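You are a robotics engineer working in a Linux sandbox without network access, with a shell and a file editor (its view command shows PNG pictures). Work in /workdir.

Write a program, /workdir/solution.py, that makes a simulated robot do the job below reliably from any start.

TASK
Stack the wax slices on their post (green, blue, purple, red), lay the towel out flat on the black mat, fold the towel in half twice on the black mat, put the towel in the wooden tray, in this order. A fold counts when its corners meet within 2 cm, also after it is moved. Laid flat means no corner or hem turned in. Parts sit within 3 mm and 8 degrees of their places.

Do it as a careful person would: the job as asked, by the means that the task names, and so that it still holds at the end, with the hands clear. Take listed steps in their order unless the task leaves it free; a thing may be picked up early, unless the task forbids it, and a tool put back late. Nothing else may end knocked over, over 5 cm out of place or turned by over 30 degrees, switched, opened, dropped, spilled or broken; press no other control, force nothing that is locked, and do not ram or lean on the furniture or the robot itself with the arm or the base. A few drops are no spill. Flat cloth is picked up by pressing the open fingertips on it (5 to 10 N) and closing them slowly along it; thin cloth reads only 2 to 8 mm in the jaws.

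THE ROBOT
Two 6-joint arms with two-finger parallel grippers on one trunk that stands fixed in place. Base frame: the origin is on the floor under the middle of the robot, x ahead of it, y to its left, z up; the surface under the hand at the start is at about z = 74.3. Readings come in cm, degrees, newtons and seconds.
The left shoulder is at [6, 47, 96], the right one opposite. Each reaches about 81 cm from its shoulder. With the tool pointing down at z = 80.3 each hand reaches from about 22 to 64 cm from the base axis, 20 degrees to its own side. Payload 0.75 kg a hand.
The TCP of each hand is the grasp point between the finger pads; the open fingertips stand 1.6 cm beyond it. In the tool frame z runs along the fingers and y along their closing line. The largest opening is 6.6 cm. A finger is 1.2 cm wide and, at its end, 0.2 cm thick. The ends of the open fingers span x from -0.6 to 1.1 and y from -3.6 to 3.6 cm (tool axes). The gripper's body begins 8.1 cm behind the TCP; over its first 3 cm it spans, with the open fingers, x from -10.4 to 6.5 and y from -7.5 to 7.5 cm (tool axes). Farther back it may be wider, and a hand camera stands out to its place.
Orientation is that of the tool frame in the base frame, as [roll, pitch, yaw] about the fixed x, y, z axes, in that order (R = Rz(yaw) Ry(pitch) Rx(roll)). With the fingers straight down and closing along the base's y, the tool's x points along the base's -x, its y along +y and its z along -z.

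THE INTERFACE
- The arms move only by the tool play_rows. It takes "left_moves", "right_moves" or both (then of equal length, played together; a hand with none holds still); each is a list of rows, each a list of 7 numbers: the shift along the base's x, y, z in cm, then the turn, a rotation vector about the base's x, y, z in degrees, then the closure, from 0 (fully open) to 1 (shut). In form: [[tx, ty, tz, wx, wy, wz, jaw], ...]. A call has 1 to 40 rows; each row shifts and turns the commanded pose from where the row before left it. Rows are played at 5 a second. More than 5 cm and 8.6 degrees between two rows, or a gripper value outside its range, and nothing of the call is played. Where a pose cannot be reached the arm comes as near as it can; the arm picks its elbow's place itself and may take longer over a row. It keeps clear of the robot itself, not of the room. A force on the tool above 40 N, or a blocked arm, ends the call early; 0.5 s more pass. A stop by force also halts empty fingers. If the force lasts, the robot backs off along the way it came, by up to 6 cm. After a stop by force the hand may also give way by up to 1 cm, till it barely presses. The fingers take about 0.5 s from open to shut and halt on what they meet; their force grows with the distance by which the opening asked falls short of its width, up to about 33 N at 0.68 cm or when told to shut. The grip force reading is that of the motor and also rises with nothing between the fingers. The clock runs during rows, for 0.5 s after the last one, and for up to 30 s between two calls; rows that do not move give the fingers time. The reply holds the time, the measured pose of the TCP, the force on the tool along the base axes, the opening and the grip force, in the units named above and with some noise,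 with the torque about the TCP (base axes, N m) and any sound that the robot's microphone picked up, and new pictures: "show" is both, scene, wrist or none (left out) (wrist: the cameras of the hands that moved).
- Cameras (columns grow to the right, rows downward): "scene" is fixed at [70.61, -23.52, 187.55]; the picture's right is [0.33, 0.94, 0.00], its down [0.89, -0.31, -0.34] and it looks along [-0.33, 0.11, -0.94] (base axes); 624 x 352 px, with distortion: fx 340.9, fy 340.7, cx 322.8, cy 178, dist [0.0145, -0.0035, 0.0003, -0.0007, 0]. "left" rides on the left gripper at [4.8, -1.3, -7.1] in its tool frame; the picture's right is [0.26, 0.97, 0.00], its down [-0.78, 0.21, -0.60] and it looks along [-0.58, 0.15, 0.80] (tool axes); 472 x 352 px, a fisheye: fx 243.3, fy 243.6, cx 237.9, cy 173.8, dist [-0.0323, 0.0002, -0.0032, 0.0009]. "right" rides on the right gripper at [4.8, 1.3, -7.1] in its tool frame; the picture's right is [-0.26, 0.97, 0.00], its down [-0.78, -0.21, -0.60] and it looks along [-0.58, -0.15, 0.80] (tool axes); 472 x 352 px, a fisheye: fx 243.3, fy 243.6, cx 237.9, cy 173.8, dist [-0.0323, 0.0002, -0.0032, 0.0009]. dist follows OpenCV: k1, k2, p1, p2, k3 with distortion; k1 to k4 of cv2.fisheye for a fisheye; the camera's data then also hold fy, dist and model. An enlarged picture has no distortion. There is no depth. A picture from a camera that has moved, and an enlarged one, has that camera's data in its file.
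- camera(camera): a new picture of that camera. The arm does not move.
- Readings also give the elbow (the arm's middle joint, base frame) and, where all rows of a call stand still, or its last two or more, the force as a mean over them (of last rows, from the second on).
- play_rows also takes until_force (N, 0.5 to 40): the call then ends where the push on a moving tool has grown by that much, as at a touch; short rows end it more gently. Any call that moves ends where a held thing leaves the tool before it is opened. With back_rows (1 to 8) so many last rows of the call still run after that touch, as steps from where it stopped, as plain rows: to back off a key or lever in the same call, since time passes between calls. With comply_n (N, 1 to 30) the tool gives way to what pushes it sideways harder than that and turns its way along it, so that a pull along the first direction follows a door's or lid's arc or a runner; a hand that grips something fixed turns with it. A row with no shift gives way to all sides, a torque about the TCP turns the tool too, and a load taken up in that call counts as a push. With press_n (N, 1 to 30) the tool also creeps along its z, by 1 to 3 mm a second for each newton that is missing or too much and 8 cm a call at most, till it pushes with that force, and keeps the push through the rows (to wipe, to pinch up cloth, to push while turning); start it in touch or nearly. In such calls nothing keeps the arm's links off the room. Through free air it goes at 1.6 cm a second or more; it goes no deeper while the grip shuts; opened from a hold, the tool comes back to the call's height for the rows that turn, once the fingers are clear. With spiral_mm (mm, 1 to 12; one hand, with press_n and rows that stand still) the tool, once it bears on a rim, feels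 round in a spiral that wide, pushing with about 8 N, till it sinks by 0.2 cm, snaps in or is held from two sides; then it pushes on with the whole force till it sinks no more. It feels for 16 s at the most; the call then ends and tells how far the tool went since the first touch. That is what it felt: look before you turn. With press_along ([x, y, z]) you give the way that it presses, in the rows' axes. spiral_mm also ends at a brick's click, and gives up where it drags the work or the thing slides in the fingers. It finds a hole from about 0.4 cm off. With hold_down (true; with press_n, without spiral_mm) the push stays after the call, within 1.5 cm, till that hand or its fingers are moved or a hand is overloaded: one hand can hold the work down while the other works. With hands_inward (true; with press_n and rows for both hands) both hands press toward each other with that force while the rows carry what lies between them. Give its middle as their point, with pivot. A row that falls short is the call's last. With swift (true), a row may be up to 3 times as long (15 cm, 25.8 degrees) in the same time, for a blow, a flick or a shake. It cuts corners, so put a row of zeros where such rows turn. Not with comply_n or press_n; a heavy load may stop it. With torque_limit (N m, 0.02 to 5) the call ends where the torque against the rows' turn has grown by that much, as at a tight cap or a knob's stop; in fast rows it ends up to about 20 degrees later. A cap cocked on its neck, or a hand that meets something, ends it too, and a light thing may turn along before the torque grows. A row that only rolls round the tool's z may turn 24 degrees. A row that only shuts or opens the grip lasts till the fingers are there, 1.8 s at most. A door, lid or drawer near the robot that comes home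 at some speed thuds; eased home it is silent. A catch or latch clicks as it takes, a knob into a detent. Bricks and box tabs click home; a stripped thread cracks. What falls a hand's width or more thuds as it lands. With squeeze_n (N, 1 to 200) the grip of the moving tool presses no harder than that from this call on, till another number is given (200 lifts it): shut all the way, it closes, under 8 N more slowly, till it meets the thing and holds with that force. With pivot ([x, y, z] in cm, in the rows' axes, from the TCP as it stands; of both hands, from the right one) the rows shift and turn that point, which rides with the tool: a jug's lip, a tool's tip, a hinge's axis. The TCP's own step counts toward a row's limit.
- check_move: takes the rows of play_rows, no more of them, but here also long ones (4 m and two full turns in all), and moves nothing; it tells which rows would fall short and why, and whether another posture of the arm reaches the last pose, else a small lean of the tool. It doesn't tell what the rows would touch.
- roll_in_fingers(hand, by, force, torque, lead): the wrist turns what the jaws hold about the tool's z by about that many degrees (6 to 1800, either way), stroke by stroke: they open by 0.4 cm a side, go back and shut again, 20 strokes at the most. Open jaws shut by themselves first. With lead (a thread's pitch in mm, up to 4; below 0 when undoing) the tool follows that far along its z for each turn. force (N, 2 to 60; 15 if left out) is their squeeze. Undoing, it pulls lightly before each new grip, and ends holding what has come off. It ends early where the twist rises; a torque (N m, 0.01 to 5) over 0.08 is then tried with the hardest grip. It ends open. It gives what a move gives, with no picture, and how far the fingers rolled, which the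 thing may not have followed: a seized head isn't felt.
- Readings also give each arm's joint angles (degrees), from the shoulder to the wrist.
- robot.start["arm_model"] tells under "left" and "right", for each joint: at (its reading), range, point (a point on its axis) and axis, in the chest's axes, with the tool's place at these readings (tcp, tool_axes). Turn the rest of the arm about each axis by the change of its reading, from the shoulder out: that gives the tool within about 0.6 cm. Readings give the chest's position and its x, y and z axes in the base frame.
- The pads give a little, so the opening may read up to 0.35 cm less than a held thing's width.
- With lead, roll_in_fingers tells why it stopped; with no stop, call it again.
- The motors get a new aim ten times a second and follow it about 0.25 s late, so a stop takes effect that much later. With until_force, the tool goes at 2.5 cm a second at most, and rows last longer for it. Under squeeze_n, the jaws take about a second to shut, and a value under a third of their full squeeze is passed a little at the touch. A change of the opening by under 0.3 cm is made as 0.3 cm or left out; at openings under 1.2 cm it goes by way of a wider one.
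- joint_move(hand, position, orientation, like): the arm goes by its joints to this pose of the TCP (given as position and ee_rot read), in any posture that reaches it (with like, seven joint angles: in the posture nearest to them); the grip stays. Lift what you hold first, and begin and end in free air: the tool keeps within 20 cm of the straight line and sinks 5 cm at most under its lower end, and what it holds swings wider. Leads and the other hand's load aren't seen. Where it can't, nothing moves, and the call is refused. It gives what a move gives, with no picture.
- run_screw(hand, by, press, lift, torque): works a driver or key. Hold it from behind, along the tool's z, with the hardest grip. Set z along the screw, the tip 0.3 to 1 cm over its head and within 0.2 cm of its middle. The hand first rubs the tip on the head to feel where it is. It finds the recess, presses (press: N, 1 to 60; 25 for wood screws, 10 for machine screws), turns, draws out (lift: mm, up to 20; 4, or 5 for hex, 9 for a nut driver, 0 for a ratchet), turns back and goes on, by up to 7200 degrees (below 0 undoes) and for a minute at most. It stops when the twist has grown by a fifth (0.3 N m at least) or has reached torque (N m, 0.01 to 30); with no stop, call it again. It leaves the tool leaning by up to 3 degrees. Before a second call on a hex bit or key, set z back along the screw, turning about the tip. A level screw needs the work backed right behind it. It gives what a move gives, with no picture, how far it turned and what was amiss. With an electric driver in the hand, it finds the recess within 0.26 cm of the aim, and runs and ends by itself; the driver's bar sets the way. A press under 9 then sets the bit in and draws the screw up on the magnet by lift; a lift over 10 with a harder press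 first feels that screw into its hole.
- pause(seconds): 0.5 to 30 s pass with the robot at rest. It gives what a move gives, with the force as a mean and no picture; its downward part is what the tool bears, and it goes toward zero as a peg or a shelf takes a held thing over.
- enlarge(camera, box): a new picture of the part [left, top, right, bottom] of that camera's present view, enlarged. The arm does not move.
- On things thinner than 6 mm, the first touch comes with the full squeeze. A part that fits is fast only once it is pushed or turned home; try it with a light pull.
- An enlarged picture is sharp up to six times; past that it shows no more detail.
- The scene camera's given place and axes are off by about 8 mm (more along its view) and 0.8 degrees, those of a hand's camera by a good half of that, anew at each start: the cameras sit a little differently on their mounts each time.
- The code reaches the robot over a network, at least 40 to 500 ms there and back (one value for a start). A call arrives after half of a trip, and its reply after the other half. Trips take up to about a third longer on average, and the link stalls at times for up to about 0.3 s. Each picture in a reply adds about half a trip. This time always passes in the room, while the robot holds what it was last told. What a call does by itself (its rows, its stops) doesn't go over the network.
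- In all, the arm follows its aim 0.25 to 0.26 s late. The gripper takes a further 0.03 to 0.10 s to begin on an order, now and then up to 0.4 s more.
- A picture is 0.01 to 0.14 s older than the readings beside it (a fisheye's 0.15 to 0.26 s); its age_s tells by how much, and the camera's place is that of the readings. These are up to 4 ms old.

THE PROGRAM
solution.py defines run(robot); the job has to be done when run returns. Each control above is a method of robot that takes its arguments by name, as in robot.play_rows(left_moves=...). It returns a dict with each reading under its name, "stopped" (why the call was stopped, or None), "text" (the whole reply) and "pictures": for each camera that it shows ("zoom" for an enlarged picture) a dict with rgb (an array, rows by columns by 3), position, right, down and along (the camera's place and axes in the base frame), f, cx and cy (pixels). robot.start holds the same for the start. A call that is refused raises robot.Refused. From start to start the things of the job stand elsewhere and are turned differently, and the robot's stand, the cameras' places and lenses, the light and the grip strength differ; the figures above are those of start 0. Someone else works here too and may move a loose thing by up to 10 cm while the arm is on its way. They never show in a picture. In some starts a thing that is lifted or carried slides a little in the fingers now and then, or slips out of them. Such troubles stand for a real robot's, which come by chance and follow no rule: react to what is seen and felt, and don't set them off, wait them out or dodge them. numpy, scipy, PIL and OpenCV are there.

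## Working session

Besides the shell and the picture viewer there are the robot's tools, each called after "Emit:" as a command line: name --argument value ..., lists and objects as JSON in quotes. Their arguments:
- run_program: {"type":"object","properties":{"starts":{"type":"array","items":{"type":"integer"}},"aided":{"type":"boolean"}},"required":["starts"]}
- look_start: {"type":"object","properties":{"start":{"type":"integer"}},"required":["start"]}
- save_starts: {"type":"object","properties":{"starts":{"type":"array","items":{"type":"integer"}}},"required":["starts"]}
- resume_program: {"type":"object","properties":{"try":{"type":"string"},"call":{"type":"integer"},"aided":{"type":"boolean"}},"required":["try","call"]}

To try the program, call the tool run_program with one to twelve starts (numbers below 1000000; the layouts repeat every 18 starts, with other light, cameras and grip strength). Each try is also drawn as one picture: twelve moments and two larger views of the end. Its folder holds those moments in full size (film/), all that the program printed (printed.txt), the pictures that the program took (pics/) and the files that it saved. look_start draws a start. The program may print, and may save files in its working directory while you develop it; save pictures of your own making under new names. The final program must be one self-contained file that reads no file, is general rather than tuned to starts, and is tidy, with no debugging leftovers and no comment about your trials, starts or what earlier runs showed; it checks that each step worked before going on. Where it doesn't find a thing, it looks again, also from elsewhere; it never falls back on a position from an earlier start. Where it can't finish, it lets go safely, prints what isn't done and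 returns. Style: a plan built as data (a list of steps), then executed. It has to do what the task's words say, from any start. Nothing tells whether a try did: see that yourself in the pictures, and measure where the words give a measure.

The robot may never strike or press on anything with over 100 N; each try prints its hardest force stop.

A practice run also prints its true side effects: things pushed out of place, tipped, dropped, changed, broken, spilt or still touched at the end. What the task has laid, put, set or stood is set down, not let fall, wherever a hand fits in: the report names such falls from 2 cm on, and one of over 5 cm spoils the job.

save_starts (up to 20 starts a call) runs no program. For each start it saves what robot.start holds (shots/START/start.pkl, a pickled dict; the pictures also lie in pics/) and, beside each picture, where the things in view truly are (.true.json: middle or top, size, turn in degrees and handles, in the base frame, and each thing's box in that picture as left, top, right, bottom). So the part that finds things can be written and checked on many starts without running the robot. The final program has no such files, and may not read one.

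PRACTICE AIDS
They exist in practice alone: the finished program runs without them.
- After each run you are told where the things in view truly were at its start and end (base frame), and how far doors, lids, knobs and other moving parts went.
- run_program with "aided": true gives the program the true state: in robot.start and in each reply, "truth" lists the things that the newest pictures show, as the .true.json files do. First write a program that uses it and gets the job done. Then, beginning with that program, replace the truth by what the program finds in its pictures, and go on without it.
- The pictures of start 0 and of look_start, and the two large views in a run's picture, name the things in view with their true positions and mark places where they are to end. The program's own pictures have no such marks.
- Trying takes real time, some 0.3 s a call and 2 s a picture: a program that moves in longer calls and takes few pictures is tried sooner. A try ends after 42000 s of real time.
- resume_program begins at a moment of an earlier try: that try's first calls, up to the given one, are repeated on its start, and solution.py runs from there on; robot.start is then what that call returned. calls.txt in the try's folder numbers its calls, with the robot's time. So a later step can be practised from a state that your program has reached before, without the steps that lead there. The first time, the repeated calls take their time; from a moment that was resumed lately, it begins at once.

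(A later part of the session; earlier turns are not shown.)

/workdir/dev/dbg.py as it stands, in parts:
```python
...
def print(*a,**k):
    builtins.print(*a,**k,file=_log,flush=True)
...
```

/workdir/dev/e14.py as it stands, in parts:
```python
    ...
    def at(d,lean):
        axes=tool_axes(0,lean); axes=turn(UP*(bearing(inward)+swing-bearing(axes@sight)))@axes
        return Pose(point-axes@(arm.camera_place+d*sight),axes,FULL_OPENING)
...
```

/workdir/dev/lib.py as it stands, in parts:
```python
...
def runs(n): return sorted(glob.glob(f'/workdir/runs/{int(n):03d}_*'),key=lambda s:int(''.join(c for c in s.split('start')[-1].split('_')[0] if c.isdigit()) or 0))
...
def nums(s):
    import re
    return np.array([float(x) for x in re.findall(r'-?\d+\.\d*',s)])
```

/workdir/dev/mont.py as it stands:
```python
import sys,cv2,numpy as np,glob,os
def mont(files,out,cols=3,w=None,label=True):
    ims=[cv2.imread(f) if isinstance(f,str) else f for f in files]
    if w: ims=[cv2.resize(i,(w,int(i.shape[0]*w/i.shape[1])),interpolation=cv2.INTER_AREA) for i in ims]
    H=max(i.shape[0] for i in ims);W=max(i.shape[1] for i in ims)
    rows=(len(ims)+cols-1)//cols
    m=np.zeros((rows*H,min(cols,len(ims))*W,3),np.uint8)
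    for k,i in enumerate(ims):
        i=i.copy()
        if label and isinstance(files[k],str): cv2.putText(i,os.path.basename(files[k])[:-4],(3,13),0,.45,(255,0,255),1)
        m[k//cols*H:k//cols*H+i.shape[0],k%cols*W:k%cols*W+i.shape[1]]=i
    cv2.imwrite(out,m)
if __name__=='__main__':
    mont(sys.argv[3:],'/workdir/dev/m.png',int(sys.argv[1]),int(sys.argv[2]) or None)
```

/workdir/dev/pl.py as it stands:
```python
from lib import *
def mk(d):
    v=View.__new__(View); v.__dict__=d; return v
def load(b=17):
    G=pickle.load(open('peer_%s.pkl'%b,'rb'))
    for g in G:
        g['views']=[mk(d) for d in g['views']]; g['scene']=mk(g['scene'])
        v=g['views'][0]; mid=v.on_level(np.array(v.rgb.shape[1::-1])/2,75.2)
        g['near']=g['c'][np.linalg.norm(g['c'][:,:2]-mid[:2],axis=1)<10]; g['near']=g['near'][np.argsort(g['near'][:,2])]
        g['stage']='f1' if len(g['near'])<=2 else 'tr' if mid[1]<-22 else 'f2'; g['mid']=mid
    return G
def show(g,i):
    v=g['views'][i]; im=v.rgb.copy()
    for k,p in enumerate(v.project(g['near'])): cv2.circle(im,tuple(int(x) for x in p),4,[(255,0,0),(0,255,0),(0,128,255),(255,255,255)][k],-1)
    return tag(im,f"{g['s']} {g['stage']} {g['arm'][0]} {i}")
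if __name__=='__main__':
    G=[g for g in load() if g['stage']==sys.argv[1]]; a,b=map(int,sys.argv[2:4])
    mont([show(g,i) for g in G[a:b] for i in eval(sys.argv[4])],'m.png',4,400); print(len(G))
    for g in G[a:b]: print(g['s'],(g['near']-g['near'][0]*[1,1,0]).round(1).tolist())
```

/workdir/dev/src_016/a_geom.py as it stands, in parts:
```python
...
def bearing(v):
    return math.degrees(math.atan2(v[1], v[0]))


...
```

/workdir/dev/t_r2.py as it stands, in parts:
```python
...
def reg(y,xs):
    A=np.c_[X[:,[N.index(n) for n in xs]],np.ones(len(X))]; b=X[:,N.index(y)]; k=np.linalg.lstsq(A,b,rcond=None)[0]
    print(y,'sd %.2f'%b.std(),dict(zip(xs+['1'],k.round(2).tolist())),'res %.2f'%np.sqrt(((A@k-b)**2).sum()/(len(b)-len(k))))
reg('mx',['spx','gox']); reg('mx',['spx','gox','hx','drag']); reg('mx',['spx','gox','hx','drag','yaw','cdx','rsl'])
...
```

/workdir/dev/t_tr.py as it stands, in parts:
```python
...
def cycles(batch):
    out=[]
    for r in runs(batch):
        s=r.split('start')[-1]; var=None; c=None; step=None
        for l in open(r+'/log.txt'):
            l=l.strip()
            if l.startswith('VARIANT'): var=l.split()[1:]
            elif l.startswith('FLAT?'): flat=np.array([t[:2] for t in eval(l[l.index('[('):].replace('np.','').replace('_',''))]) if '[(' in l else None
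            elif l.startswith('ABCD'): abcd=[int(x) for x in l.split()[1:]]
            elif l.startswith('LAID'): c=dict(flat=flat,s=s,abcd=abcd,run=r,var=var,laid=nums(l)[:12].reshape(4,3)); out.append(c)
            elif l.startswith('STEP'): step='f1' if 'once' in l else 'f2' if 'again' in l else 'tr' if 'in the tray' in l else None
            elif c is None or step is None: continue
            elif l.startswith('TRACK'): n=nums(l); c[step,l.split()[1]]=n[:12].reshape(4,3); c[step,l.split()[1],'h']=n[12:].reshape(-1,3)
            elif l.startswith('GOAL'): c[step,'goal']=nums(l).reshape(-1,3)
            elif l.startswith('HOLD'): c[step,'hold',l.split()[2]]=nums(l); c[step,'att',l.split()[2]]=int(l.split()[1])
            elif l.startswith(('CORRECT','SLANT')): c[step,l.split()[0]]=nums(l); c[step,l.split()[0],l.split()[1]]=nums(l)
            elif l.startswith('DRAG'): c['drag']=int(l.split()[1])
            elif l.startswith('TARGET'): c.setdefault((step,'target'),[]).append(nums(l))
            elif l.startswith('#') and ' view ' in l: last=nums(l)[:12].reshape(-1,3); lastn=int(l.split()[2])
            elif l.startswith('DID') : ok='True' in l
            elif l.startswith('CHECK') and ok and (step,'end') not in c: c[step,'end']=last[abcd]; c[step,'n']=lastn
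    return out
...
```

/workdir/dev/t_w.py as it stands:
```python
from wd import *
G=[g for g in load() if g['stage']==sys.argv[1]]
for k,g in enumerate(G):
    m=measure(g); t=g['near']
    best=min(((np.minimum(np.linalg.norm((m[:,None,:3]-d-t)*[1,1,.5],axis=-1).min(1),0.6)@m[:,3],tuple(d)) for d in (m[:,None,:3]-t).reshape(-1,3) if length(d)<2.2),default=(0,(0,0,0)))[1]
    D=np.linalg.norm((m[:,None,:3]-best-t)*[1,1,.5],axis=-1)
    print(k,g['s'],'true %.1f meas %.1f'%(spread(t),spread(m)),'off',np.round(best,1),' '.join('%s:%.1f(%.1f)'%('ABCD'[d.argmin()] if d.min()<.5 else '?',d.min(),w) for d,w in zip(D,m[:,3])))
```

```bash
cd /workdir/dev && python3 - <<'E'
s=open('t_tr.py').read()
s=s.replace("            elif l.startswith('ABCD')","            elif l.startswith('FLAT?'): flat=np.array([t[:2] for t in eval(l[l.index('[('):].replace('np.','').replace('_',''))]) if '[(' in l else None\n            elif l.startswith('ABCD')").replace("c=dict(s=s,","c=dict(flat=flat,s=s,")
open('t_tr.py','w').write(s)
E
cat > t_r3.py <<'E'
from t_tr import *
X=[]
for c in cycles(17):
    if ('f2','end') not in c: continue
    L=c['laid']; so=np.array([c['flat'][np.linalg.norm(c['flat']-q[:2],axis=1).argmin()]-q[:2] for q in L])
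    p,e=c['f1','end'],c['f2','end']; m=(e[2]+e[3]-e[0]-e[1])/2
    spot=c['f2','CORRECT']; goal=c['f2','target'][-1]; h=c['f2','hold','right']
    sp=spot[:2]-so[3]-(p[2]+p[3])[:2]/2; go=goal[:2]-so[0]-(e[0]+e[1])[:2]/2; sl=c['f2','SLANT']
    X.append([m[0],m[1]-0.4*(sl[0]-sl[1]),*sp,*go,spot[-1]-spot[1],goal[-1]-goal[1],c['drag'],*(p[2]-p[3])[:2],*(p[1]-p[0])[:2],*(p[0]-L[0])[:2],*(p[3]-L[3])[:2],*so[0],*so[3]]); print(c['s'],' '.join('%4.1f'%x for x in X[-1]))
X=np.array(X); N='mx my spx spy gox goy dsp dgo drag cdx cdy bax bay Amx Amy Dmx Dmy sAx sAy sDx sDy'.split(); print('  ',' '.join('%4s'%n for n in N))
def reg(y,xs):
    A=np.c_[X[:,[N.index(n) for n in xs]],np.ones(len(X))]; b=X[:,N.index(y)]; k=np.linalg.lstsq(A,b,rcond=None)[0]
    print(y,'sd %.2f'%b.std(),dict(zip(xs+['1'],k.round(2).tolist())),'res %.2f'%np.sqrt(((A@k-b)**2).sum()/(len(b)-len(k))))
reg('mx',['spx','gox']); reg('my',['mx','spy','goy']); reg('my',['mx','spy','goy','dsp','dgo']); reg('my',['mx','spy','goy','dsp','dgo','cdy']);reg('my',['mx','spy','goy','dsp','dgo','sAy']);reg('my',['mx','spy','goy','dsp','dgo','sAy','cdy','drag']);reg('my',['spx','gox','spy','goy','dsp','dgo'])
E
python3 -W ignore t_r3.py;  python3 -W ignore t_w.py f1 | cut -c1-100
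```

```text
42  1.4 -0.0  6.0 -0.4  7.2 -0.8  0.1 -0.0  5.0 -1.6  1.9  0.7  0.5  0.5  0.2  0.5  0.0 -0.1  0.1  0.0 -0.4
42  0.9  0.5  6.2 -0.5  6.8 -1.0  0.3 -0.1  5.0 -1.4  1.7 -0.3  0.3  1.0  0.3  0.5  0.0  0.0  0.1 -0.1 -0.5
43  1.8  0.1  5.5 -1.1  6.6 -1.0 -0.4 -0.2  3.0 -2.2  1.8 -0.5 -0.4  0.7  0.1  0.3 -0.2 -0.4  1.0 -0.5  0.6
43  2.2 -0.2  6.4 -0.8  7.2 -1.7 -0.2 -0.2  3.0 -1.1  1.9 -0.4  0.5  1.5  0.8  0.5 -0.1 -0.3  1.0 -0.7  0.5
43  0.6 -0.3  6.9 -1.2  6.4 -0.8 -0.3 -0.2  2.0  0.3  1.2  0.6  0.2  1.0  0.3  0.0  0.0 -0.1  0.5 -0.7  0.6
44  0.1  0.4  6.6 -0.6  7.1 -0.8  0.1  0.1 11.0 -0.7  1.0 -0.6 -0.2  0.9  0.3  0.8  0.1  0.0  0.2  0.0 -0.2
44 -0.7 -0.1  7.4 -0.7  6.6 -0.9  0.2  0.3 10.0 -0.6  1.8  0.9  0.2  0.4  0.0  0.7 -0.1  0.1  0.1  0.0 -0.3
45  0.2  0.3  7.3 -0.3  7.3 -0.8  0.5  0.5  2.0 -1.4  1.9 -1.2 -0.3  0.7 -0.1  1.1 -1.4  0.0  0.5  0.7 -0.2
45  1.6  1.0  5.8 -0.5  6.8 -1.3  0.3  0.4  3.0 -1.5  1.6  0.6  0.5  1.1  0.0  0.6 -0.1  0.1  0.2  0.2 -0.2
45 -0.3 -0.2  7.8 -0.4  6.7 -1.5  0.3  0.6  3.0 -0.7  1.5  0.1  0.1  0.2  0.2  0.1  0.0  0.0  0.3  0.1 -0.2
46  0.5  0.3  6.6 -0.6  7.2 -1.3 -0.1  0.1  3.0 -1.5  1.3  0.0  0.1  0.3  0.1  1.1  0.1  0.1  0.2  0.2  0.0
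46  0.5  2.4  6.2  0.6  6.6  0.8  0.0 -0.2  4.0 -1.5  1.3  1.0  0.4  0.8 -0.3  1.1 -0.1  0.1  0.0  0.3 -0.2
47 -1.2 -0.8  8.2 -1.9  7.3 -1.2  0.2  0.2 22.0 -1.4  2.1 -0.4  0.7  0.1  0.0  0.4 -0.1 -0.3  0.3  0.2 -0.3
47 -0.1  0.4  6.5 -0.7  6.6  0.2  0.2  0.3 17.0 -1.2  1.3 -1.9  0.3  0.0  0.0  0.7 -0.2 -0.1 -0.3  0.3 -0.4
48  0.3  0.5  7.2 -1.0  7.0 -0.7  0.1  0.1 11.0 -0.3  1.9 -0.4 -0.1  1.0  0.0  1.1 -0.1  0.6  0.3  0.4  0.3
48  0.1  0.3  6.5 -0.8  6.8 -0.8  0.0  0.3 11.0 -0.3  2.2  0.1  0.3  0.6  0.2  0.5 -0.4  0.4  0.3  0.5 -0.1
49  1.7  1.4  6.0 -0.3  7.0 -0.2  0.4  0.1 10.0 -2.2  0.8 -0.9 -0.3  0.1 -0.4  1.6 -0.4  0.4  0.5  0.2 -0.1
49  0.6  2.5  6.1 -0.1  7.0  0.6  0.3  0.0 13.0 -1.9  1.0 -0.2  0.0  0.9  0.1  1.7  0.0  0.2  0.3  0.3 -0.1
49  0.7  1.7  6.1  0.3  6.9 -0.0  0.3  0.1 11.0 -1.9  1.6  0.3  0.0  0.1 -0.1  1.6 -0.2  0.2  0.2  0.2 -0.2
50 -1.8 -0.2  8.4 -1.5  6.4 -0.6  0.2  0.2 10.0 -2.0  2.0  0.7  0.4  1.3  0.1 -0.1  0.0  0.1  0.4  0.4  0.3
50 -0.2  2.1  6.1 -0.2  6.3  0.2  0.2  0.1  9.0 -2.3  2.2 -1.7  0.1  0.5  0.3  0.7 -0.2  0.1  0.3  0.1  0.0
51  0.6  0.7  6.5 -0.4  7.1 -0.6  0.2  0.2 10.0 -1.9  1.5  0.0  0.3  0.8  0.2  1.1  0.1  0.5  0.1  0.3 -0.4
51 -0.9 -0.2  7.3 -1.0  6.2 -0.6  0.1 -0.2 11.0 -0.7  2.0  1.1  0.6  1.4  0.1  0.5  0.0  0.7 -0.1  0.4 -0.3
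51 -0.1 -0.0  6.3 -0.8  7.1 -1.0  0.3 -0.1 10.0 -1.5  2.0  0.0  0.1  0.7  0.2  1.1  0.0  0.6  0.1  0.6 -0.3
52 -0.3 -0.8  8.1 -1.3  7.0 -0.7 -0.1 -0.2  0.0 -1.1  1.8 -1.0 -0.1  0.6  0.1  0.6 -0.3  0.0  0.2 -0.5 -0.3
52  1.4  0.3  6.0 -0.6  7.0 -1.1 -0.1 -0.0  1.0 -0.9  1.6 -0.2  0.5  1.1  0.2  0.2  0.0  0.0 -0.1 -0.2 -0.2
53 -1.7 -0.3  8.0 -0.4  6.2 -0.9  0.2  0.3  3.0  0.0  1.9  1.0  0.8  0.9  0.1  0.2 -0.9  0.3  0.0  0.5 -0.3
53 -0.1  0.5  6.7 -0.3  6.8 -0.7  0.1  0.4  2.0 -1.0  1.4  0.0 -0.3  1.0  0.0  0.8  0.0  0.3 -0.1  0.5 -0.3
53 -1.1  0.6  6.9 -0.4  6.3 -0.6  0.5  0.2  2.0 -1.2  1.1 -1.9 -0.6  1.1  0.3  1.1  0.0  0.2  0.0  0.4 -0.4
     mx   my  spx  spy  gox  goy  dsp  dgo drag  cdx  cdy  bax  bay  Amx  Amy  Dmx  Dmy  sAx  sAy  sDx  sDy
mx sd 1.01 {'spx': -0.97, 'gox': 1.02, '1': -0.18} res 0.53
my sd 0.84 {'mx': 0.19, 'spy': 0.7, 'goy': 0.82, '1': 1.4} res 0.39
my sd 0.84 {'mx': 0.27, 'spy': 0.53, 'goy': 0.9, 'dsp': 0.37, 'dgo': 0.26, '1': 1.25} res 0.39
my sd 0.84 {'mx': 0.27, 'spy': 0.53, 'goy': 0.9, 'dsp': 0.37, 'dgo': 0.26, 'cdy': 0.01, '1': 1.24} res 0.40
my sd 0.84 {'mx': 0.21, 'spy': 0.61, 'goy': 0.91, 'dsp': 0.4, 'dgo': 0.27, 'sAy': 0.42, '1': 1.22} res 0.38
my sd 0.84 {'mx': 0.18, 'spy': 0.77, 'goy': 0.78, 'dsp': 0.27, 'dgo': 0.18, 'sAy': 0.46, 'cdy': -0.07, 'drag': 0.02, '1': 1.24} res 0.39
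my sd 0.84 {'spx': -0.37, 'gox': 0.07, 'spy': 0.49, 'goy': 0.78, 'dsp': 0.24, 'dgo': 0.26, '1': 3.24} res 0.38
0 42 true 0.9 meas 1.0 off [ 0.1 -0.2  0.1] A:0.0(3.6) A:0.3(2.7) B:0.1(2.6) B:0.2(2.6)
1 42 true 2.5 meas 2.4 off [ 0.1 -0.1  0.2] A:0.2(3.6) A:0.1(3.6) B:0.0(3.3)
2 42 true 0.4 meas 0.1 off [-0.2  0.2  0.5] A:0.0(3.0) A:0.3(3.0)
3 42 true 2.2 meas 2.2 off [ 0.1 -0.   0.4] B:0.1(3.5) A:0.0(3.4) A:0.2(3.1)
4 43 true 0.6 meas 0.7 off [-0.5  0.8  0. ] A:0.0(3.4) B:0.3(3.1)
5 43 true 2.8 meas 4.6 off [-0.5  0.2  0.3] ?:0.5(2.9) A:0.0(2.8) ?:2.8(1.9) B:0.2(1.6)
6 43 true 0.6 meas 2.8 off [-0.7  0.8  0.1] A:0.0(3.1) B:0.3(2.1) ?:2.5(1.7)
7 43 true 2.2 meas 2.3 off [-0.2  0.2  0. ] A:0.0(2.9) B:0.1(2.8) A:0.5(1.8) B:0.2(1.8)
8 43 true 0.6 meas 3.0 off [-0.6  0.8  0.3] A:0.2(3.6) B:0.0(3.2) A:0.1(2.1) ?:2.8(2.1)
9 43 true 1.2 meas 1.3 off [-0.3  0.2  0.6] A:0.0(2.3) B:0.0(2.1) A:0.3(1.6)
10 44 true 0.6 meas 0.6 off [ 0.4 -0.   0.3] B:0.0(3.5) A:0.2(2.6)
11 44 true 1.2 meas 1.3 off [ 0.1 -0.1  0.4] A:0.0(3.6) B:0.1(3.1) B:0.2(3.0) A:0.2(2.4)
12 44 true 0.9 meas 1.0 off [ 0.4 -0.   0.4] B:0.0(3.2) A:0.2(2.9) B:0.3(2.3) A:0.2(1.7)
13 44 true 1.9 meas 2.0 off [ 0.2 -0.1 -0.1] A:0.0(3.7) B:0.3(3.5) A:0.3(2.8) B:0.1(2.8)
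14 44 true 0.3 meas 0.3 off [ 0.3 -0.1  0. ] A:0.0(3.2) B:0.2(3.1)
15 44 true 1.6 meas 3.9 off [ 0.  -0.1  0.4] A:0.0(3.6) B:0.1(3.5) A:0.2(3.5) B:0.3(3.0) ?:2.0(2.8) 
16 44 true 0.7 meas 0.8 off [ 0.4 -0.1 -0.1] A:0.0(3.2) B:0.2(2.8) B:0.3(2.7)
17 44 true 2.1 meas 2.0 off [ 0.  -0.1  0.5] B:0.4(3.6) A:0.1(3.4) A:0.2(2.5) B:0.0(1.8)
18 45 true 1.2 meas 0.3 off [-1.2  0.2  1.1] A:0.0(2.7) A:0.4(1.6)
19 45 true 2.4 meas 2.4 off [0.4 0.2 0.2] A:0.2(3.8) B:0.2(3.6) B:0.1(3.2) A:0.0(2.7)
20 45 true 0.8 meas 1.1 off [-0.   0.6  0.8] B:0.0(2.4) A:0.0(2.3) ?:0.6(2.0) ?:0.7(1.7)
21 45 true 2.2 meas 2.2 off [ 0.5  0.2 -0.1] B:0.0(3.7) A:0.1(3.5) A:0.3(3.4) B:0.2(1.8)
22 45 true 0.1 meas 0.2 off [0.1 0.3 0.3] B:0.0(2.6) A:0.2(2.5)
23 45 true 1.7 meas 1.8 off [0.3 0.2 0.2] B:0.0(3.6) A:0.1(3.4) A:0.3(2.6) B:0.3(2.3)
24 46 true 0.1 meas 0.5 off [ 0.2 -0.   0.5] A:0.3(3.4) B:0.0(3.3) B:0.4(1.9)
25 46 true 2.0 meas 1.9 off [ 0.  -0.   0.5] B:0.2(3.6) A:0.0(3.5) B:0.1(3.4) A:0.2(1.7)
26 46 true 1.1 meas 1.0 off [ 0.2 -0.   0.5] A:0.0(3.5) B:0.3(1.9) A:0.2(1.9)
27 46 true 2.0 meas 2.1 off [-0.  -0.1  0.7] B:0.4(3.4) A:0.0(2.9) A:0.4(2.2) B:0.1(1.7)
28 47 true 0.8 meas 0.0 off [0.1 0.  0.1] A:0.0(2.0)
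29 47 true 2.5 meas 2.8 off [0.3 0.1 0.6] B:0.3(3.5) B:0.0(3.5) A:0.2(3.3) A:0.3(2.1)
30 47 true 2.3 meas 2.6 off [-0.   0.2  0.7] A:0.0(2.8) B:0.4(2.2) A:0.2(1.7)
31 47 true 6.3 meas 1.6 off [0.3 0.1 0.2] B:0.0(3.8) B:0.3(3.2) ?:1.5(2.1)
32 47 true 1.9 meas 0.0 off [-1.9  0.5  0.3] B:0.0(2.9)
33 47 true 1.8 meas 1.9 off [0.3 0.3 0.6] A:0.1(3.6) B:0.3(3.4) B:0.0(3.2) A:0.3(1.9)
34 48 true 0.4 meas 0.0 off [ 0.1 -0.1  0.1] A:0.0(2.1)
35 48 true 1.9 meas 2.2 off [0.4 0.3 0.5] ?:0.6(3.2) B:0.0(3.2) B:0.3(1.8) A:0.4(1.6)
36 48 true 0.3 meas 0.2 off [ 0.3 -0.1  0.4] B:0.0(2.5) A:0.2(2.2)
37 48 true 2.2 meas 2.2 off [ 0.5  0.5 -0. ] A:0.0(3.2) B:0.2(3.2) B:0.1(1.8)
38 48 true 0.2 meas 0.4 off [0.3 0.  0.1] B:0.1(2.5) A:0.0(2.2) B:0.4(1.6)
39 48 true 0.8 meas 0.8 off [0.3 0.3 0.3] A:0.0(3.3) B:0.1(3.3)
40 48 true 1.0 meas 0.0 off [-0.9  0.2  0.9] A:0.0(2.2)
41 48 true 2.1 meas 2.2 off [0.3 0.3 0.3] A:0.1(3.6) B:0.0(3.2) A:0.2(2.5)
42 49 true 0.9 meas 0.9 off [0.4 0.1 0. ] B:0.2(3.4) B:0.1(3.2) A:0.0(3.1) A:0.4(1.6)
43 49 true 2.3 meas 2.4 off [0.4 0.3 0.2] B:0.1(3.2) A:0.0(3.0) B:0.2(2.5) A:0.3(2.0)
44 49 true 0.2 meas 0.2 off [ 0.4  0.1 -0. ] B:0.2(3.3) A:0.0(3.2) B:0.2(1.7)
45 49 true 2.1 meas 2.2 off [0.3 0.3 0.6] B:0.1(3.4) A:0.0(3.3) B:0.2(3.1)
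46 49 true 0.4 meas 0.5 off [0.4 0.2 0.5] B:0.0(3.4) A:0.2(3.2) A:0.2(1.8)
47 49 true 1.6 meas 1.8 off [0.3 0.1 0.3] B:0.1(3.3) A:0.0(2.7) B:0.2(1.8) A:0.2(1.7)
48 49 true 0.3 meas 0.4 off [0.4 0.2 0.5] B:0.0(3.6) A:0.3(2.9) B:0.3(2.0)
49 49 true 2.5 meas 2.6 off [0.5 0.3 0.5] B:0.2(3.4) A:0.0(3.2) B:0.3(2.5) A:0.2(2.1)
50 50 true 0.8 meas 1.1 off [0.2 0.1 0.1] B:0.3(3.3) A:0.0(3.3) B:0.0(2.4) A:0.3(2.1)
51 50 true 2.8 meas 1.8 off [0.5 0.3 0.6] A:0.0(3.3) A:0.3(3.1) ?:1.3(2.4)
52 50 true 1.7 meas 0.0 off [-1.4  0.2  0.3] B:0.0(3.3)
53 50 true 3.2 meas 4.2 off [0.1 0.4 0.5] A:0.1(3.4) B:0.0(3.2) ?:2.5(2.4) A:0.2(1.7)
54 51 true 0.3 meas 0.6 off [ 0.3 -0.1  0. ] A:0.0(3.3) B:0.3(2.0)
55 51 true 2.4 meas 2.5 off [ 0.5 -0.   0.4] A:0.1(3.4) B:0.0(3.3) A:0.2(3.2) B:0.3(3.0)
56 51 true 1.3 meas 1.5 off [ 0.4 -0.2 -0. ] A:0.1(3.5) B:0.3(3.3) A:0.2(3.3) B:0.0(3.1)
57 51 true 2.1 meas 5.3 off [ 0.4 -0.3  0.5] A:0.0(3.7) B:0.1(3.4) B:0.2(2.5) A:0.2(1.9) ?:4.2(1.6)
58 51 true 0.1 meas 0.4 off [ 0.4 -0.2 -0.1] A:0.0(3.2) B:0.3(2.9)
59 51 true 2.5 meas 4.5 off [ 0.6 -0.2  0.4] A:0.0(3.4) B:0.2(3.1) ?:3.3(1.8)
60 52 true 1.0 meas 2.0 off [-0.9 -0.1  0.5] A:0.0(3.5) ?:1.6(1.9)
61 52 true 2.1 meas 3.3 off [-0.2 -0.1  0.5] B:0.3(3.1) B:0.0(3.1) ?:1.1(2.1) ?:1.4(2.0) A:0.4(2.0) 
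62 52 true 0.5 meas 0.1 off [0.2 0.5 0.9] A:0.0(3.6) A:0.3(2.5)
63 52 true 1.8 meas 1.8 off [-0.1 -0.1  0.3] A:0.2(3.6) A:0.0(3.5) B:0.0(3.1)
64 52 true 1.6 meas 0.0 off [-1.3  0.6  0.3] B:0.0(3.3)
65 52 true 2.3 meas 2.3 off [-0.2 -0.1  0.4] A:0.0(3.4) A:0.4(3.2) B:0.1(3.1)
66 53 true 1.3 meas 1.4 off [ 0.4 -0.3  0.5] ?:0.6(3.5) B:0.0(3.3) A:0.3(2.6)
67 53 true 1.9 meas 1.8 off [0.4 0.  0.4] A:0.2(3.7) A:0.0(3.6) B:0.1(3.4)
68 53 true 1.1 meas 1.4 off [ 0.2 -0.2  0.6] ?:0.7(3.3) B:0.0(2.7) A:0.4(2.0)
69 53 true 1.1 meas 1.1 off [ 0.3 -0.1  0.3] B:0.1(3.4) A:0.0(3.4) A:0.2(2.3)
70 53 true 0.3 meas 0.3 off [ 0.2 -0.2  0.6] B:0.0(3.3) A:0.2(3.2) A:0.2(2.1)
71 53 true 1.7 meas 1.7 off [ 0.4 -0.   0.4] A:0.2(3.3) B:0.0(3.2) B:0.3(3.0) A:0.1(1.9)
72 53 true 2.0 meas 2.0 off [ 0.1 -0.3  0.5] B:0.0(3.2) A:0.2(3.2) A:0.1(1.9)
73 53 true 1.6 meas 1.5 off [0.4 0.  0. ] A:0.0(3.3) B:0.2(3.2) A:0.2(2.5)
74 53 true 1.9 meas 2.0 off [ 0.2 -0.4  0.4] B:0.0(3.4) A:0.2(2.9) A:0.3(2.3)
75 53 true 1.6 meas 1.6 off [ 0.4 -0.1 -0. ] A:0.0(3.3) B:0.1(3.2) B:0.2(2.9)
76 53 true 1.9 meas 1.9 off [ 0.2 -0.3  0.4] B:0.0(3.5) A:0.2(3.0) A:0.1(2.5) B:0.3(1.8)
77 53 true 1.5 meas 1.5 off [ 0.4 -0.  -0.1] B:0.0(3.3) B:0.3(3.2) A:0.1(1.9)
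```

```bash
cd /workdir/dev && python3 -W ignore wd.py f1 6,15,51,53,60,61 0,2
```

```text
(no output)
```

View /workdir/dev/m.png

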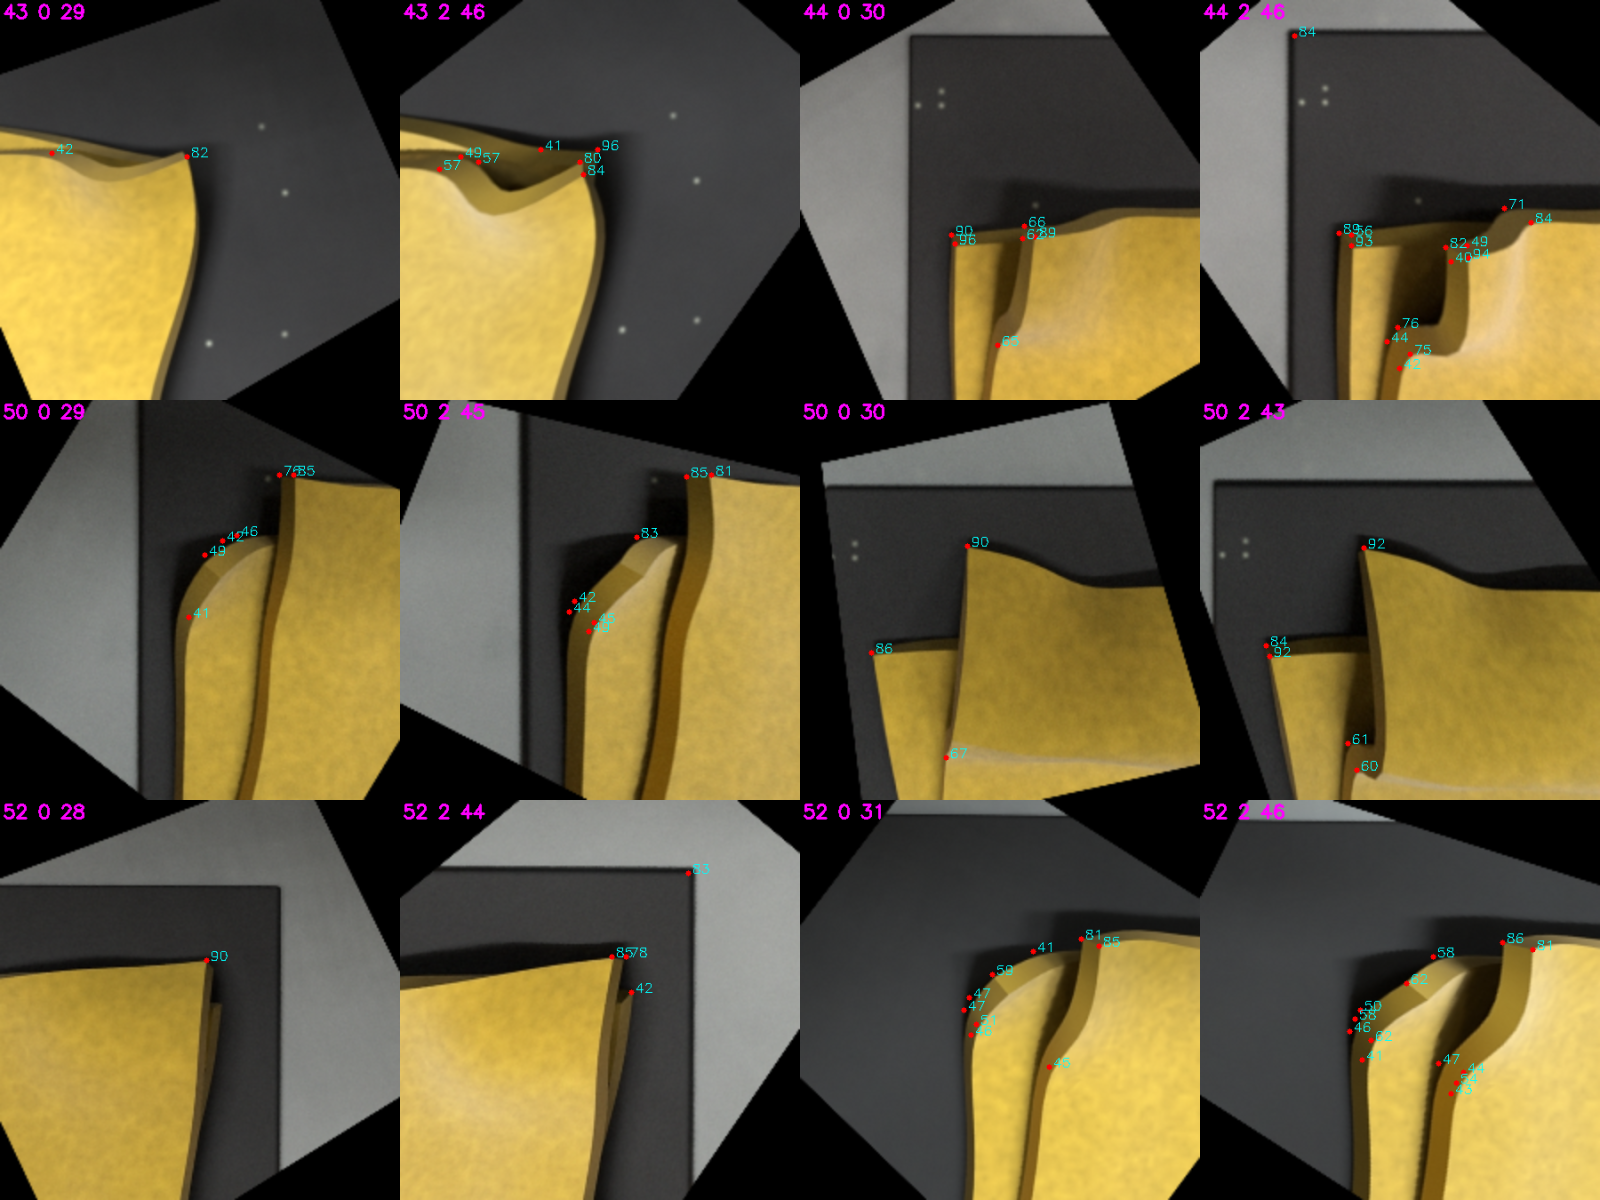

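```bash
cd /workdir/dev && cat > t_r1.py <<'E'
from lib import *
import re
X={'l':[],'r':[]}
for r in runs(17):
    T=open(r+'/log.txt').read()
    for m in re.finditer(r'ABCD ([^\n]*)\nLAID ([^\n]*)\n((?:(?!LAID).)*?)DID fold the towel once True(.*?)CHECK',T,re.S):
        o=[int(x) for x in m[1].split()]; L=nums(m[2])[:12].reshape(4,3); ls=m[3].split('\n')
        end=nums([l for l in m[4].split('\n') if ' view ' in l][-1])[:12].reshape(4,3)[o]
        k=max(i for i,l in enumerate(ls) if l.startswith('TARGET')); hov=nums(ls[k-1])[:12].reshape(4,3)[o]
        for a,name,(t,b),tl in(('l','left',(1,0),ls[k-2]),('r','right',(2,3),ls[k])):
            mv=[l for l in ls[k+1:] if f' {a} n=' in l]; d=mv[1]; at=nums(d.split(' at ')[1])[:3]; f,le=map(int,re.search(r'f=(-?\d+) l=(\d+)',d).groups()); err=nums(d.split('err')[1])[:3]
            hv=nums([l for l in ls[:k] if f' {a} n=' in l][-1].split(' at ')[1])[:3]
            h=[l for l in ls if l.startswith('HOLD') and name in l][-1]; hn=nums(h); tn=nums(tl)
            X[a].append([int(r.split('start')[-1]),*(end[t]-end[b]),int(h.split()[1]),*hn[:2],bearing(hn[2:4])/100,hn[-1],*(hov[b]-L[b])[:2],*(end[b]-hov[b])[:2],*(tn[-2:]-hov[b,:2]),len(tn),*(at[:2]-tn[-2:]),at[2]-74.3,*err[:2],f/10,le/10,*(hov[t]-hv)])
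N='s ex ey ez att hx hy al jaw p1x p1y p2x p2y sx sy nt ax ay az erx ery f lean cx cy cz'.split()
for a in X:
    A=np.array(X[a]); A=A[np.abs(A[:,1])<4]; print(' '.join('%4s'%n for n in N))
    if a=='l':
        for x in A[A[:,1].argsort()]: print(' '.join('%4.1f'%v for v in x))
    for j in(1,2): print(' '.join('%4.1f'%v for v in np.corrcoef(A.T)[j]))
E
python3 -W ignore t_r1.py
```

```text
   s   ex   ey   ez  att   hx   hy   al  jaw  p1x  p1y  p2x  p2y   sx   sy   nt   ax   ay   az  erx  ery    f lean   cx   cy   cz
47.0 -2.3  0.0 -0.2  0.0 -1.3 -2.7 -1.2  0.2  0.2  0.1  0.0  0.0 -0.6 -0.8  4.0  0.8 -1.7  2.5 -0.1 -0.3 -14.5  3.0  0.5  0.7  0.2
53.0 -1.9 -0.6  0.0  0.0 -1.9 -2.0 -1.3  0.2  1.0  0.3  0.1  0.0  0.2 -0.5  4.0  1.4 -1.2  2.5  0.2 -0.3 -13.9  3.0 -0.5  0.4 -0.0
47.0 -1.9  0.3 -0.3  0.0 -1.4 -2.7 -1.3  0.2  0.1  0.0 -0.1  0.0 -0.7 -0.8  4.0  0.9 -1.4  2.4  0.1  0.0 -14.2  3.0  0.3  1.5  1.6
50.0 -1.7  0.1  0.0  0.0 -2.0 -1.9 -1.4  0.2  0.6  0.3 -0.1  0.0  0.3 -0.1  4.0  1.5 -0.7  1.9  0.1 -0.0 -13.2  2.9 -0.3  0.2 -0.3
52.0 -1.5  0.4  0.0  0.0 -1.6 -1.9 -1.4  0.2  0.9  0.1  0.1  0.0  0.1 -0.3  4.0  0.8 -1.1  2.6  0.1 -0.1 -14.3  3.0 -0.2 -0.1 -0.4
45.0 -1.2 -0.3  0.7  0.0 -1.9 -2.4 -1.3  0.3  0.7 -0.1  0.0  0.0  0.2  0.2  4.0  1.3 -1.3  2.0  0.1 -0.0 -12.7  2.8  0.1 -0.0  0.0
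52.0 -1.0 -0.1  0.1  0.0 -1.8 -2.0 -1.3  0.3  0.6  0.1  0.0  0.0  0.1 -0.1  4.0  1.1 -1.2  2.5  0.2 -0.1 -14.2  3.0 -0.7  0.1  0.7
48.0 -1.0  0.0  0.4  0.0 -2.0 -2.0 -1.3  0.2  0.6  0.0  0.0  0.1 -0.2 -0.1  4.0  1.6 -1.0  2.2  0.4  0.1 -14.3  2.3 -0.2 -0.0 -0.2
49.0 -0.9 -0.3  1.0  0.0 -1.8 -2.1 -1.3  0.3  0.1 -0.4  0.0  0.0  0.0 -0.1  4.0  0.9 -1.0  1.7 -0.1  0.0 -12.9  2.1 -0.7  0.1  0.9
44.0 -0.6 -0.2  0.5  0.0 -1.9 -2.0 -1.3  0.2  0.9  0.3  0.0  0.0  0.1 -0.3  4.0  1.2 -1.1  2.0  0.0 -0.1 -14.1  1.5 -0.5  0.2  1.2
43.0 -0.5 -0.4  0.9  0.0 -2.0 -1.7 -1.4  0.2  0.7  0.1  0.0  0.0 -0.4  0.7  4.0  1.0 -1.2  2.9 -0.0 -0.4 -12.9  2.9  0.1 -1.2  0.3
47.0 -0.4  0.7  1.5  0.0 -1.8 -2.3 -1.1  0.3  0.1  0.0  0.0  0.0 -0.7 -0.3  4.0  0.6 -1.5  2.5  0.1  0.0 -18.7  0.8 -0.2 -0.3 -1.1
48.0 -0.4 -0.1  0.5  0.0 -1.9 -2.3 -1.4  0.2  1.0  0.0  0.0  0.0 -0.1 -0.1  4.0  1.5 -1.6  2.3  0.6 -0.2 -14.4  2.4 -0.1 -0.1 -0.2
43.0 -0.4  0.5  0.9  0.0 -2.1 -2.0 -1.3  0.2  1.3  0.6  0.2  0.2 -0.6  0.7  4.0  1.1 -1.6  2.6 -0.2 -0.7 -12.5  2.9  0.6 -0.7 -0.4
42.0 -0.3  0.3  0.6  0.0 -1.8 -2.1 -1.3  0.2  1.0  0.3  0.0  0.0 -0.0 -0.3  4.0  1.4 -1.3  2.6  0.3 -0.3 -14.1  2.2 -0.0  0.4  0.2
44.0 -0.3  0.0  0.8  0.0 -2.1 -1.9 -1.4  0.2  0.9  0.1  0.0  0.0  0.2 -0.4  4.0  1.0 -0.8  1.6 -0.2  0.2 -13.9  2.2 -0.8  0.0  1.1
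52.0 -0.2  0.5  0.6  0.0 -1.8 -2.0 -1.3  0.2  1.1  0.1  0.0  0.1 -0.0 -0.3  4.0  1.1 -1.3  2.7  0.3 -0.2 -15.0  2.3 -0.5  0.0  0.4
49.0 -0.2  0.0  0.7  0.0 -2.3 -1.8 -1.4  0.3  0.9  0.1  0.0  0.0  0.3 -0.2  4.0  1.5 -0.9  1.6  0.1  0.0 -12.5  2.1 -0.9 -0.4  1.0
51.0  0.0  0.1  1.7  0.0 -1.8 -2.0 -1.3  0.2  0.7  0.2  0.0  0.0  0.1 -0.3  4.0  1.0 -1.0  1.8 -0.1  0.0 -15.3  2.1 -0.2  0.3  0.0
51.0  0.0  0.3  1.3  0.0 -2.0 -2.1 -1.3  0.3  0.8  0.2  0.0  0.0  0.2 -0.3  4.0  1.1 -0.9  1.5 -0.1  0.2 -14.0  2.2 -0.4  0.3  0.4
53.0  0.0 -0.3  0.8  0.0 -1.6 -2.2 -1.3  0.2  1.0  0.0  0.0  0.0  0.2 -0.6  4.0  1.1 -1.3  2.4  0.1 -0.2 -13.8  3.0 -0.6  0.6  0.4
46.0  0.0  0.1  0.7  0.0 -1.5 -2.4 -1.3  0.2  0.3  0.1  0.0  0.0  0.1 -0.2  4.0  1.1 -1.6  2.5  0.2 -0.4 -14.0  3.0 -0.7  0.1  0.7
45.0  0.1  0.1  0.6  0.0 -1.4 -2.7 -1.2  0.2  0.2  0.1  0.0  0.1  0.1  0.1  4.0  1.1 -1.1  2.0 -0.1  0.2 -13.9  2.2 -0.0 -0.2 -0.0
48.0  0.1  0.3  1.0  0.0 -2.2 -1.8 -1.3  0.2  0.6  0.2  0.0  0.0  0.0 -0.1  4.0  1.6 -0.9  1.9  0.2 -0.1 -12.6  2.1 -0.9 -0.7  0.6
49.0  0.3  0.0  0.6  0.0 -2.0 -1.9 -1.3  0.2  0.1 -0.1  0.0  0.0  0.5 -0.1  4.0  1.3 -0.5  1.7 -0.1  0.2 -13.4  2.2 -0.5 -0.3 -0.1
44.0  0.5  0.5  0.9  0.0 -2.0 -2.0 -1.3  0.2  0.8  0.1  0.0  0.0  0.3 -0.4  4.0  1.1 -0.8  1.6 -0.3  0.1 -13.7  2.2 -0.2  0.3  0.3
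43.0  0.6  0.2  0.8  0.0 -1.8 -2.1 -1.3  0.2  1.0  0.3  0.0  0.0 -0.5  0.7  4.0  1.0 -1.4  3.0 -0.0 -0.3 -14.1  3.2  0.3 -0.8  0.1
45.0  0.6  0.5  0.5  0.0 -1.9 -2.4 -1.3  0.2  1.1  0.0  0.0  0.0  0.2  0.1  4.0  1.0 -0.9  1.7 -0.2  0.3 -13.9  2.9 -0.1 -0.2  0.2
42.0  0.7  0.5  1.1  0.0 -1.6 -2.2 -1.3  0.2  0.5  0.2  0.0  0.0  0.1 -0.4  4.0  1.3 -1.0  1.8  0.0 -0.1 -13.7  3.0 -0.2  0.1 -0.1
50.0  0.7  0.4  0.6  0.0 -2.1 -2.2 -1.4  0.2  1.3  0.0  0.0  0.1  0.3 -0.1  4.0  1.1 -1.2  1.7 -0.1  0.0 -13.9  2.3 -0.4  0.2  0.5
44.0  0.9  0.2  1.2  0.0 -1.6 -2.3 -1.3  0.2  0.4  0.0  0.0  0.0  0.2 -0.3  4.0  1.0 -1.0  1.6 -0.1  0.1 -13.9  2.2 -0.1  0.3 -0.1
46.0  1.0  0.4  1.5  0.0 -1.9 -1.9 -1.3  0.3  0.8 -0.3  0.0  0.0  0.1 -0.3  4.0  1.2 -1.2  2.5  0.2 -0.3 -14.4  2.2 -0.0  0.5  0.3
53.0  1.0  0.8  0.4  0.0 -1.8 -2.4 -1.3  0.3  0.9  0.1  0.0  0.0  0.3 -0.5  4.0  1.4 -1.3  2.5  0.1 -0.2 -13.9  3.0 -0.7  0.7  1.0
51.0  1.1  0.6  0.4  0.0 -2.1 -2.0 -1.3  0.2  1.4  0.1  0.0  0.0 -0.2 -0.6  4.0  1.2 -1.0  1.7  0.0  0.1 -14.1  2.3 -0.3  0.1 -0.4
-0.2  1.0  0.5  0.6  nan -0.2  0.1 -0.1  0.1  0.3 -0.1 -0.0  0.0  0.3  0.1  nan  0.1  0.3 -0.3 -0.2  0.2 -0.0 -0.2 -0.2 -0.2 -0.0
-0.1  0.5  1.0  0.2  nan -0.0 -0.1  0.3 -0.1  0.2  0.1  0.0  0.2 -0.2 -0.1  nan -0.1 -0.0 -0.0 -0.1  0.1 -0.3 -0.2  0.1  0.1 -0.2
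   s   ex   ey   ez  att   hx   hy   al  jaw  p1x  p1y  p2x  p2y   sx   sy   nt   ax   ay   az  erx  ery    f lean   cx   cy   cz
-0.1  1.0  0.1  0.6  nan  0.1 -0.0  0.0 -0.2 -0.4  0.2  0.1 -0.2  0.4 -0.1  0.4 -0.1 -0.2  0.1  0.2  0.0 -0.0 -0.0  0.2 -0.0 -0.3
 0.1  0.1  1.0 -0.1  nan  0.1 -0.0 -0.1 -0.0 -0.4 -0.1  0.1 -0.3  0.5  0.2  0.4 -0.1  0.0 -0.1  0.2  0.1 -0.2 -0.0 -0.0 -0.1  0.1
```

```bash
cd /workdir && for s in 53 47; do grep -m1 -A22 '^TARGET' runs/017_start$s/log.txt | grep -e ' l n=' -e ' r n=' | head -8 | cut -c1-200; done; grep -m1 -B7 '^TARGET' runs/017_start53/log.txt | cut -c1-200
```

```text
  #77 t=161.1 rt=927 l n=5 at [32.55  5.88 77.77] f=-139 l=30 err [ 0.25 -0.29  0.97 -0.77 -0.37 -0.34] F [ 2.3 -3.4  0.1] op 0.24 gf 25.8  
  #77 t=161.1 rt=927 r n=5 at [ 34.2  -24.4   77.39] f=-229 l=15 err [ 0.27  0.22  0.59  0.76 -0.37 -0.33] F [3.7 1.9 0.2] op 0.24 gf 25.8  
  #78 t=162.3 rt=936 l n=3 at [32.46  6.01 76.75] f=-139 l=30 err [ 0.14 -0.16  0.86 -0.83 -0.55 -0.08] F [ 1.4 -1.7  2.8] op 0.24 gf 26.0  ["left hand out of reach, approached as far as the arm can: 
  #78 t=162.3 rt=936 r n=3 at [ 34.03 -24.61  76.23] f=-228 l=15 err [ 0.11  0.    0.32  0.28 -0.56  0.68] F [2.6 0.3 2.9] op 0.24 gf 26.2  ["left hand out of reach, approached as far as the arm can: 
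  #79 t=163.4 rt=944 l n=1 at [32.45  6.03 76.73] f=-139 l=30 err [ 0.13 -0.15  0.84 -0.69 -0.57 -0.06] F [ 0.7 -0.9  3.4] op 0.24 gf 26.2  ["left hand out of reach, approached as far as the arm can: 
  #79 t=163.4 rt=944 r n=1 at [ 33.94 -24.71  75.86] f=-229 l=14 err [ 0.02 -0.1  -0.04 -0.   -0.27 -0.12] F [ 0.6 -1.5  1.8] op 0.24 gf 25.7  ["left hand out of reach, approached as far as the arm ca
  #80 t=164.4 rt=951 l n=1 at [32.44  6.04 76.7 ] f=-139 l=30 err [ 0.12 -0.14  0.81 -0.69 -0.57 -0.16] F [ 1.  -0.7  2.9] op 0.24 gf 26.4  ["left hand out of reach, approached as far as the arm can: 
  #80 t=164.4 rt=951 r n=1 at [ 33.73 -24.68  75.77] f=-229 l=14 err [-0.2  -0.07 -0.13  0.08  0.36 -0.02] F [-1.6 -1.3  2.4] op 0.24 gf 26.2  ["left hand out of reach, approached as far as the arm ca
  #77 t=149.2 rt=898 l n=6 at [43.5  18.48 77.04] f=-187 l=8 err [ 0.07  0.19  0.24 -0.84  0.24  0.27] F [ 8.  -4.4 -3.7] op 0.27 gf 33.1  
  #77 t=149.2 rt=898 r n=6 at [ 41.3  -11.89  77.38] f=-213 l=30 err [ 0.04  0.27  0.57  0.61  0.05 -0.2 ] F [ 4.4  1.7 -1.8] op 0.23 gf 32.9  
  #78 t=150.5 rt=908 l n=3 at [43.58 18.33 76.84] f=-187 l=8 err [ 0.15  0.04  0.95 -0.63 -0.47 -0.54] F [-3.2  2.2  2.1] op 0.27 gf 33.0  
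  #78 t=150.5 rt=908 r n=3 at [ 41.31 -11.77  76.65] f=-212 l=30 err [ 0.04  0.4   0.74  1.1  -0.68  0.48] F [0.4 1.2 3.1] op 0.23 gf 32.8  
  #79 t=152.2 rt=921 l n=5 at [43.18 18.61 76.84] f=-188 l=7 err [-0.25  0.32  0.05  0.2   0.53 -0.81] F [ 0.1  0.3 -3.4] op 6.55 gf 0.0  
  #79 t=152.2 rt=921 r n=5 at [ 40.89 -12.2   77.33] f=-212 l=29 err [-0.38 -0.05 -0.61 -0.32  0.34  0.95] F [ 3.   2.  -5.1] op 6.57 gf 0.1  
  #80 t=154.6 rt=926 l n=8 at [43.24 18.51 85.31] f=-187 l=7 err [-0.2   0.22 -0.48  0.43  0.65 -0.64] F [-0.1  0.5 -4.5] op 6.55 gf 0.1  
  #80 t=154.6 rt=926 r n=8 at [ 40.88 -12.3   86.09] f=-212 l=28 err [-0.39 -0.15 -0.85 -0.54  0.41  0.73] F [ 0.6 -0.9 -4. ] op 6.57 gf 0.1  
  #73 t=153.7 rt=862 l n=3 at [56.53  5.95 76.53] f=-39 l=23 err [-0.28  0.32 -2.16  0.99  1.1  -0.08] F [ 2.7 -0.6 -4.2] op 0.26 gf 27.0 {'squeeze_n': 200} 
  #73 t=153.7 rt=862 r n=3 at [ 58.05 -25.56  76.59] f=48 l=7 err [-0.57 -0.17 -2.08 -0.54  1.62  0.44] F [ 8.9  3.1 -4.1] op 0.26 gf 26.2 {'squeeze_n': 200} 
HOLD 0 left [-1.77 -2.37] [-0.63 -0.78] 0.26
HOLD 0 right [-1.98  1.87] [-0.74  0.67] 0.26
  #74 t=158.1 rt=901 l n=17 at [35.43  5.93 80.13] f=-126 l=22 err [ 0.57 -0.36  1.59 -0.48  3.06 -0.83] F [ 4.5 -7.3 -3.3] op 0.24 gf 26.3  
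  #74 t=158.1 rt=901 r n=17 at [ 37.84 -24.94  80.04] f=-239 l=11 err [ 0.45 -0.04  1.57  1.26  1.35 -0.43] F [ 5.6  4.9 -2.5] op 0.24 gf 26.0  
  #75 view 25 left [[30.8, 7.8, 74.6], [34.7, 6.6, 81.1], [37.2, -24.8, 80.6], [32.5, -27.2, 74.6]] 0.53 81.1
TARGET [30.2  7.7] [31.06  7.33]
```

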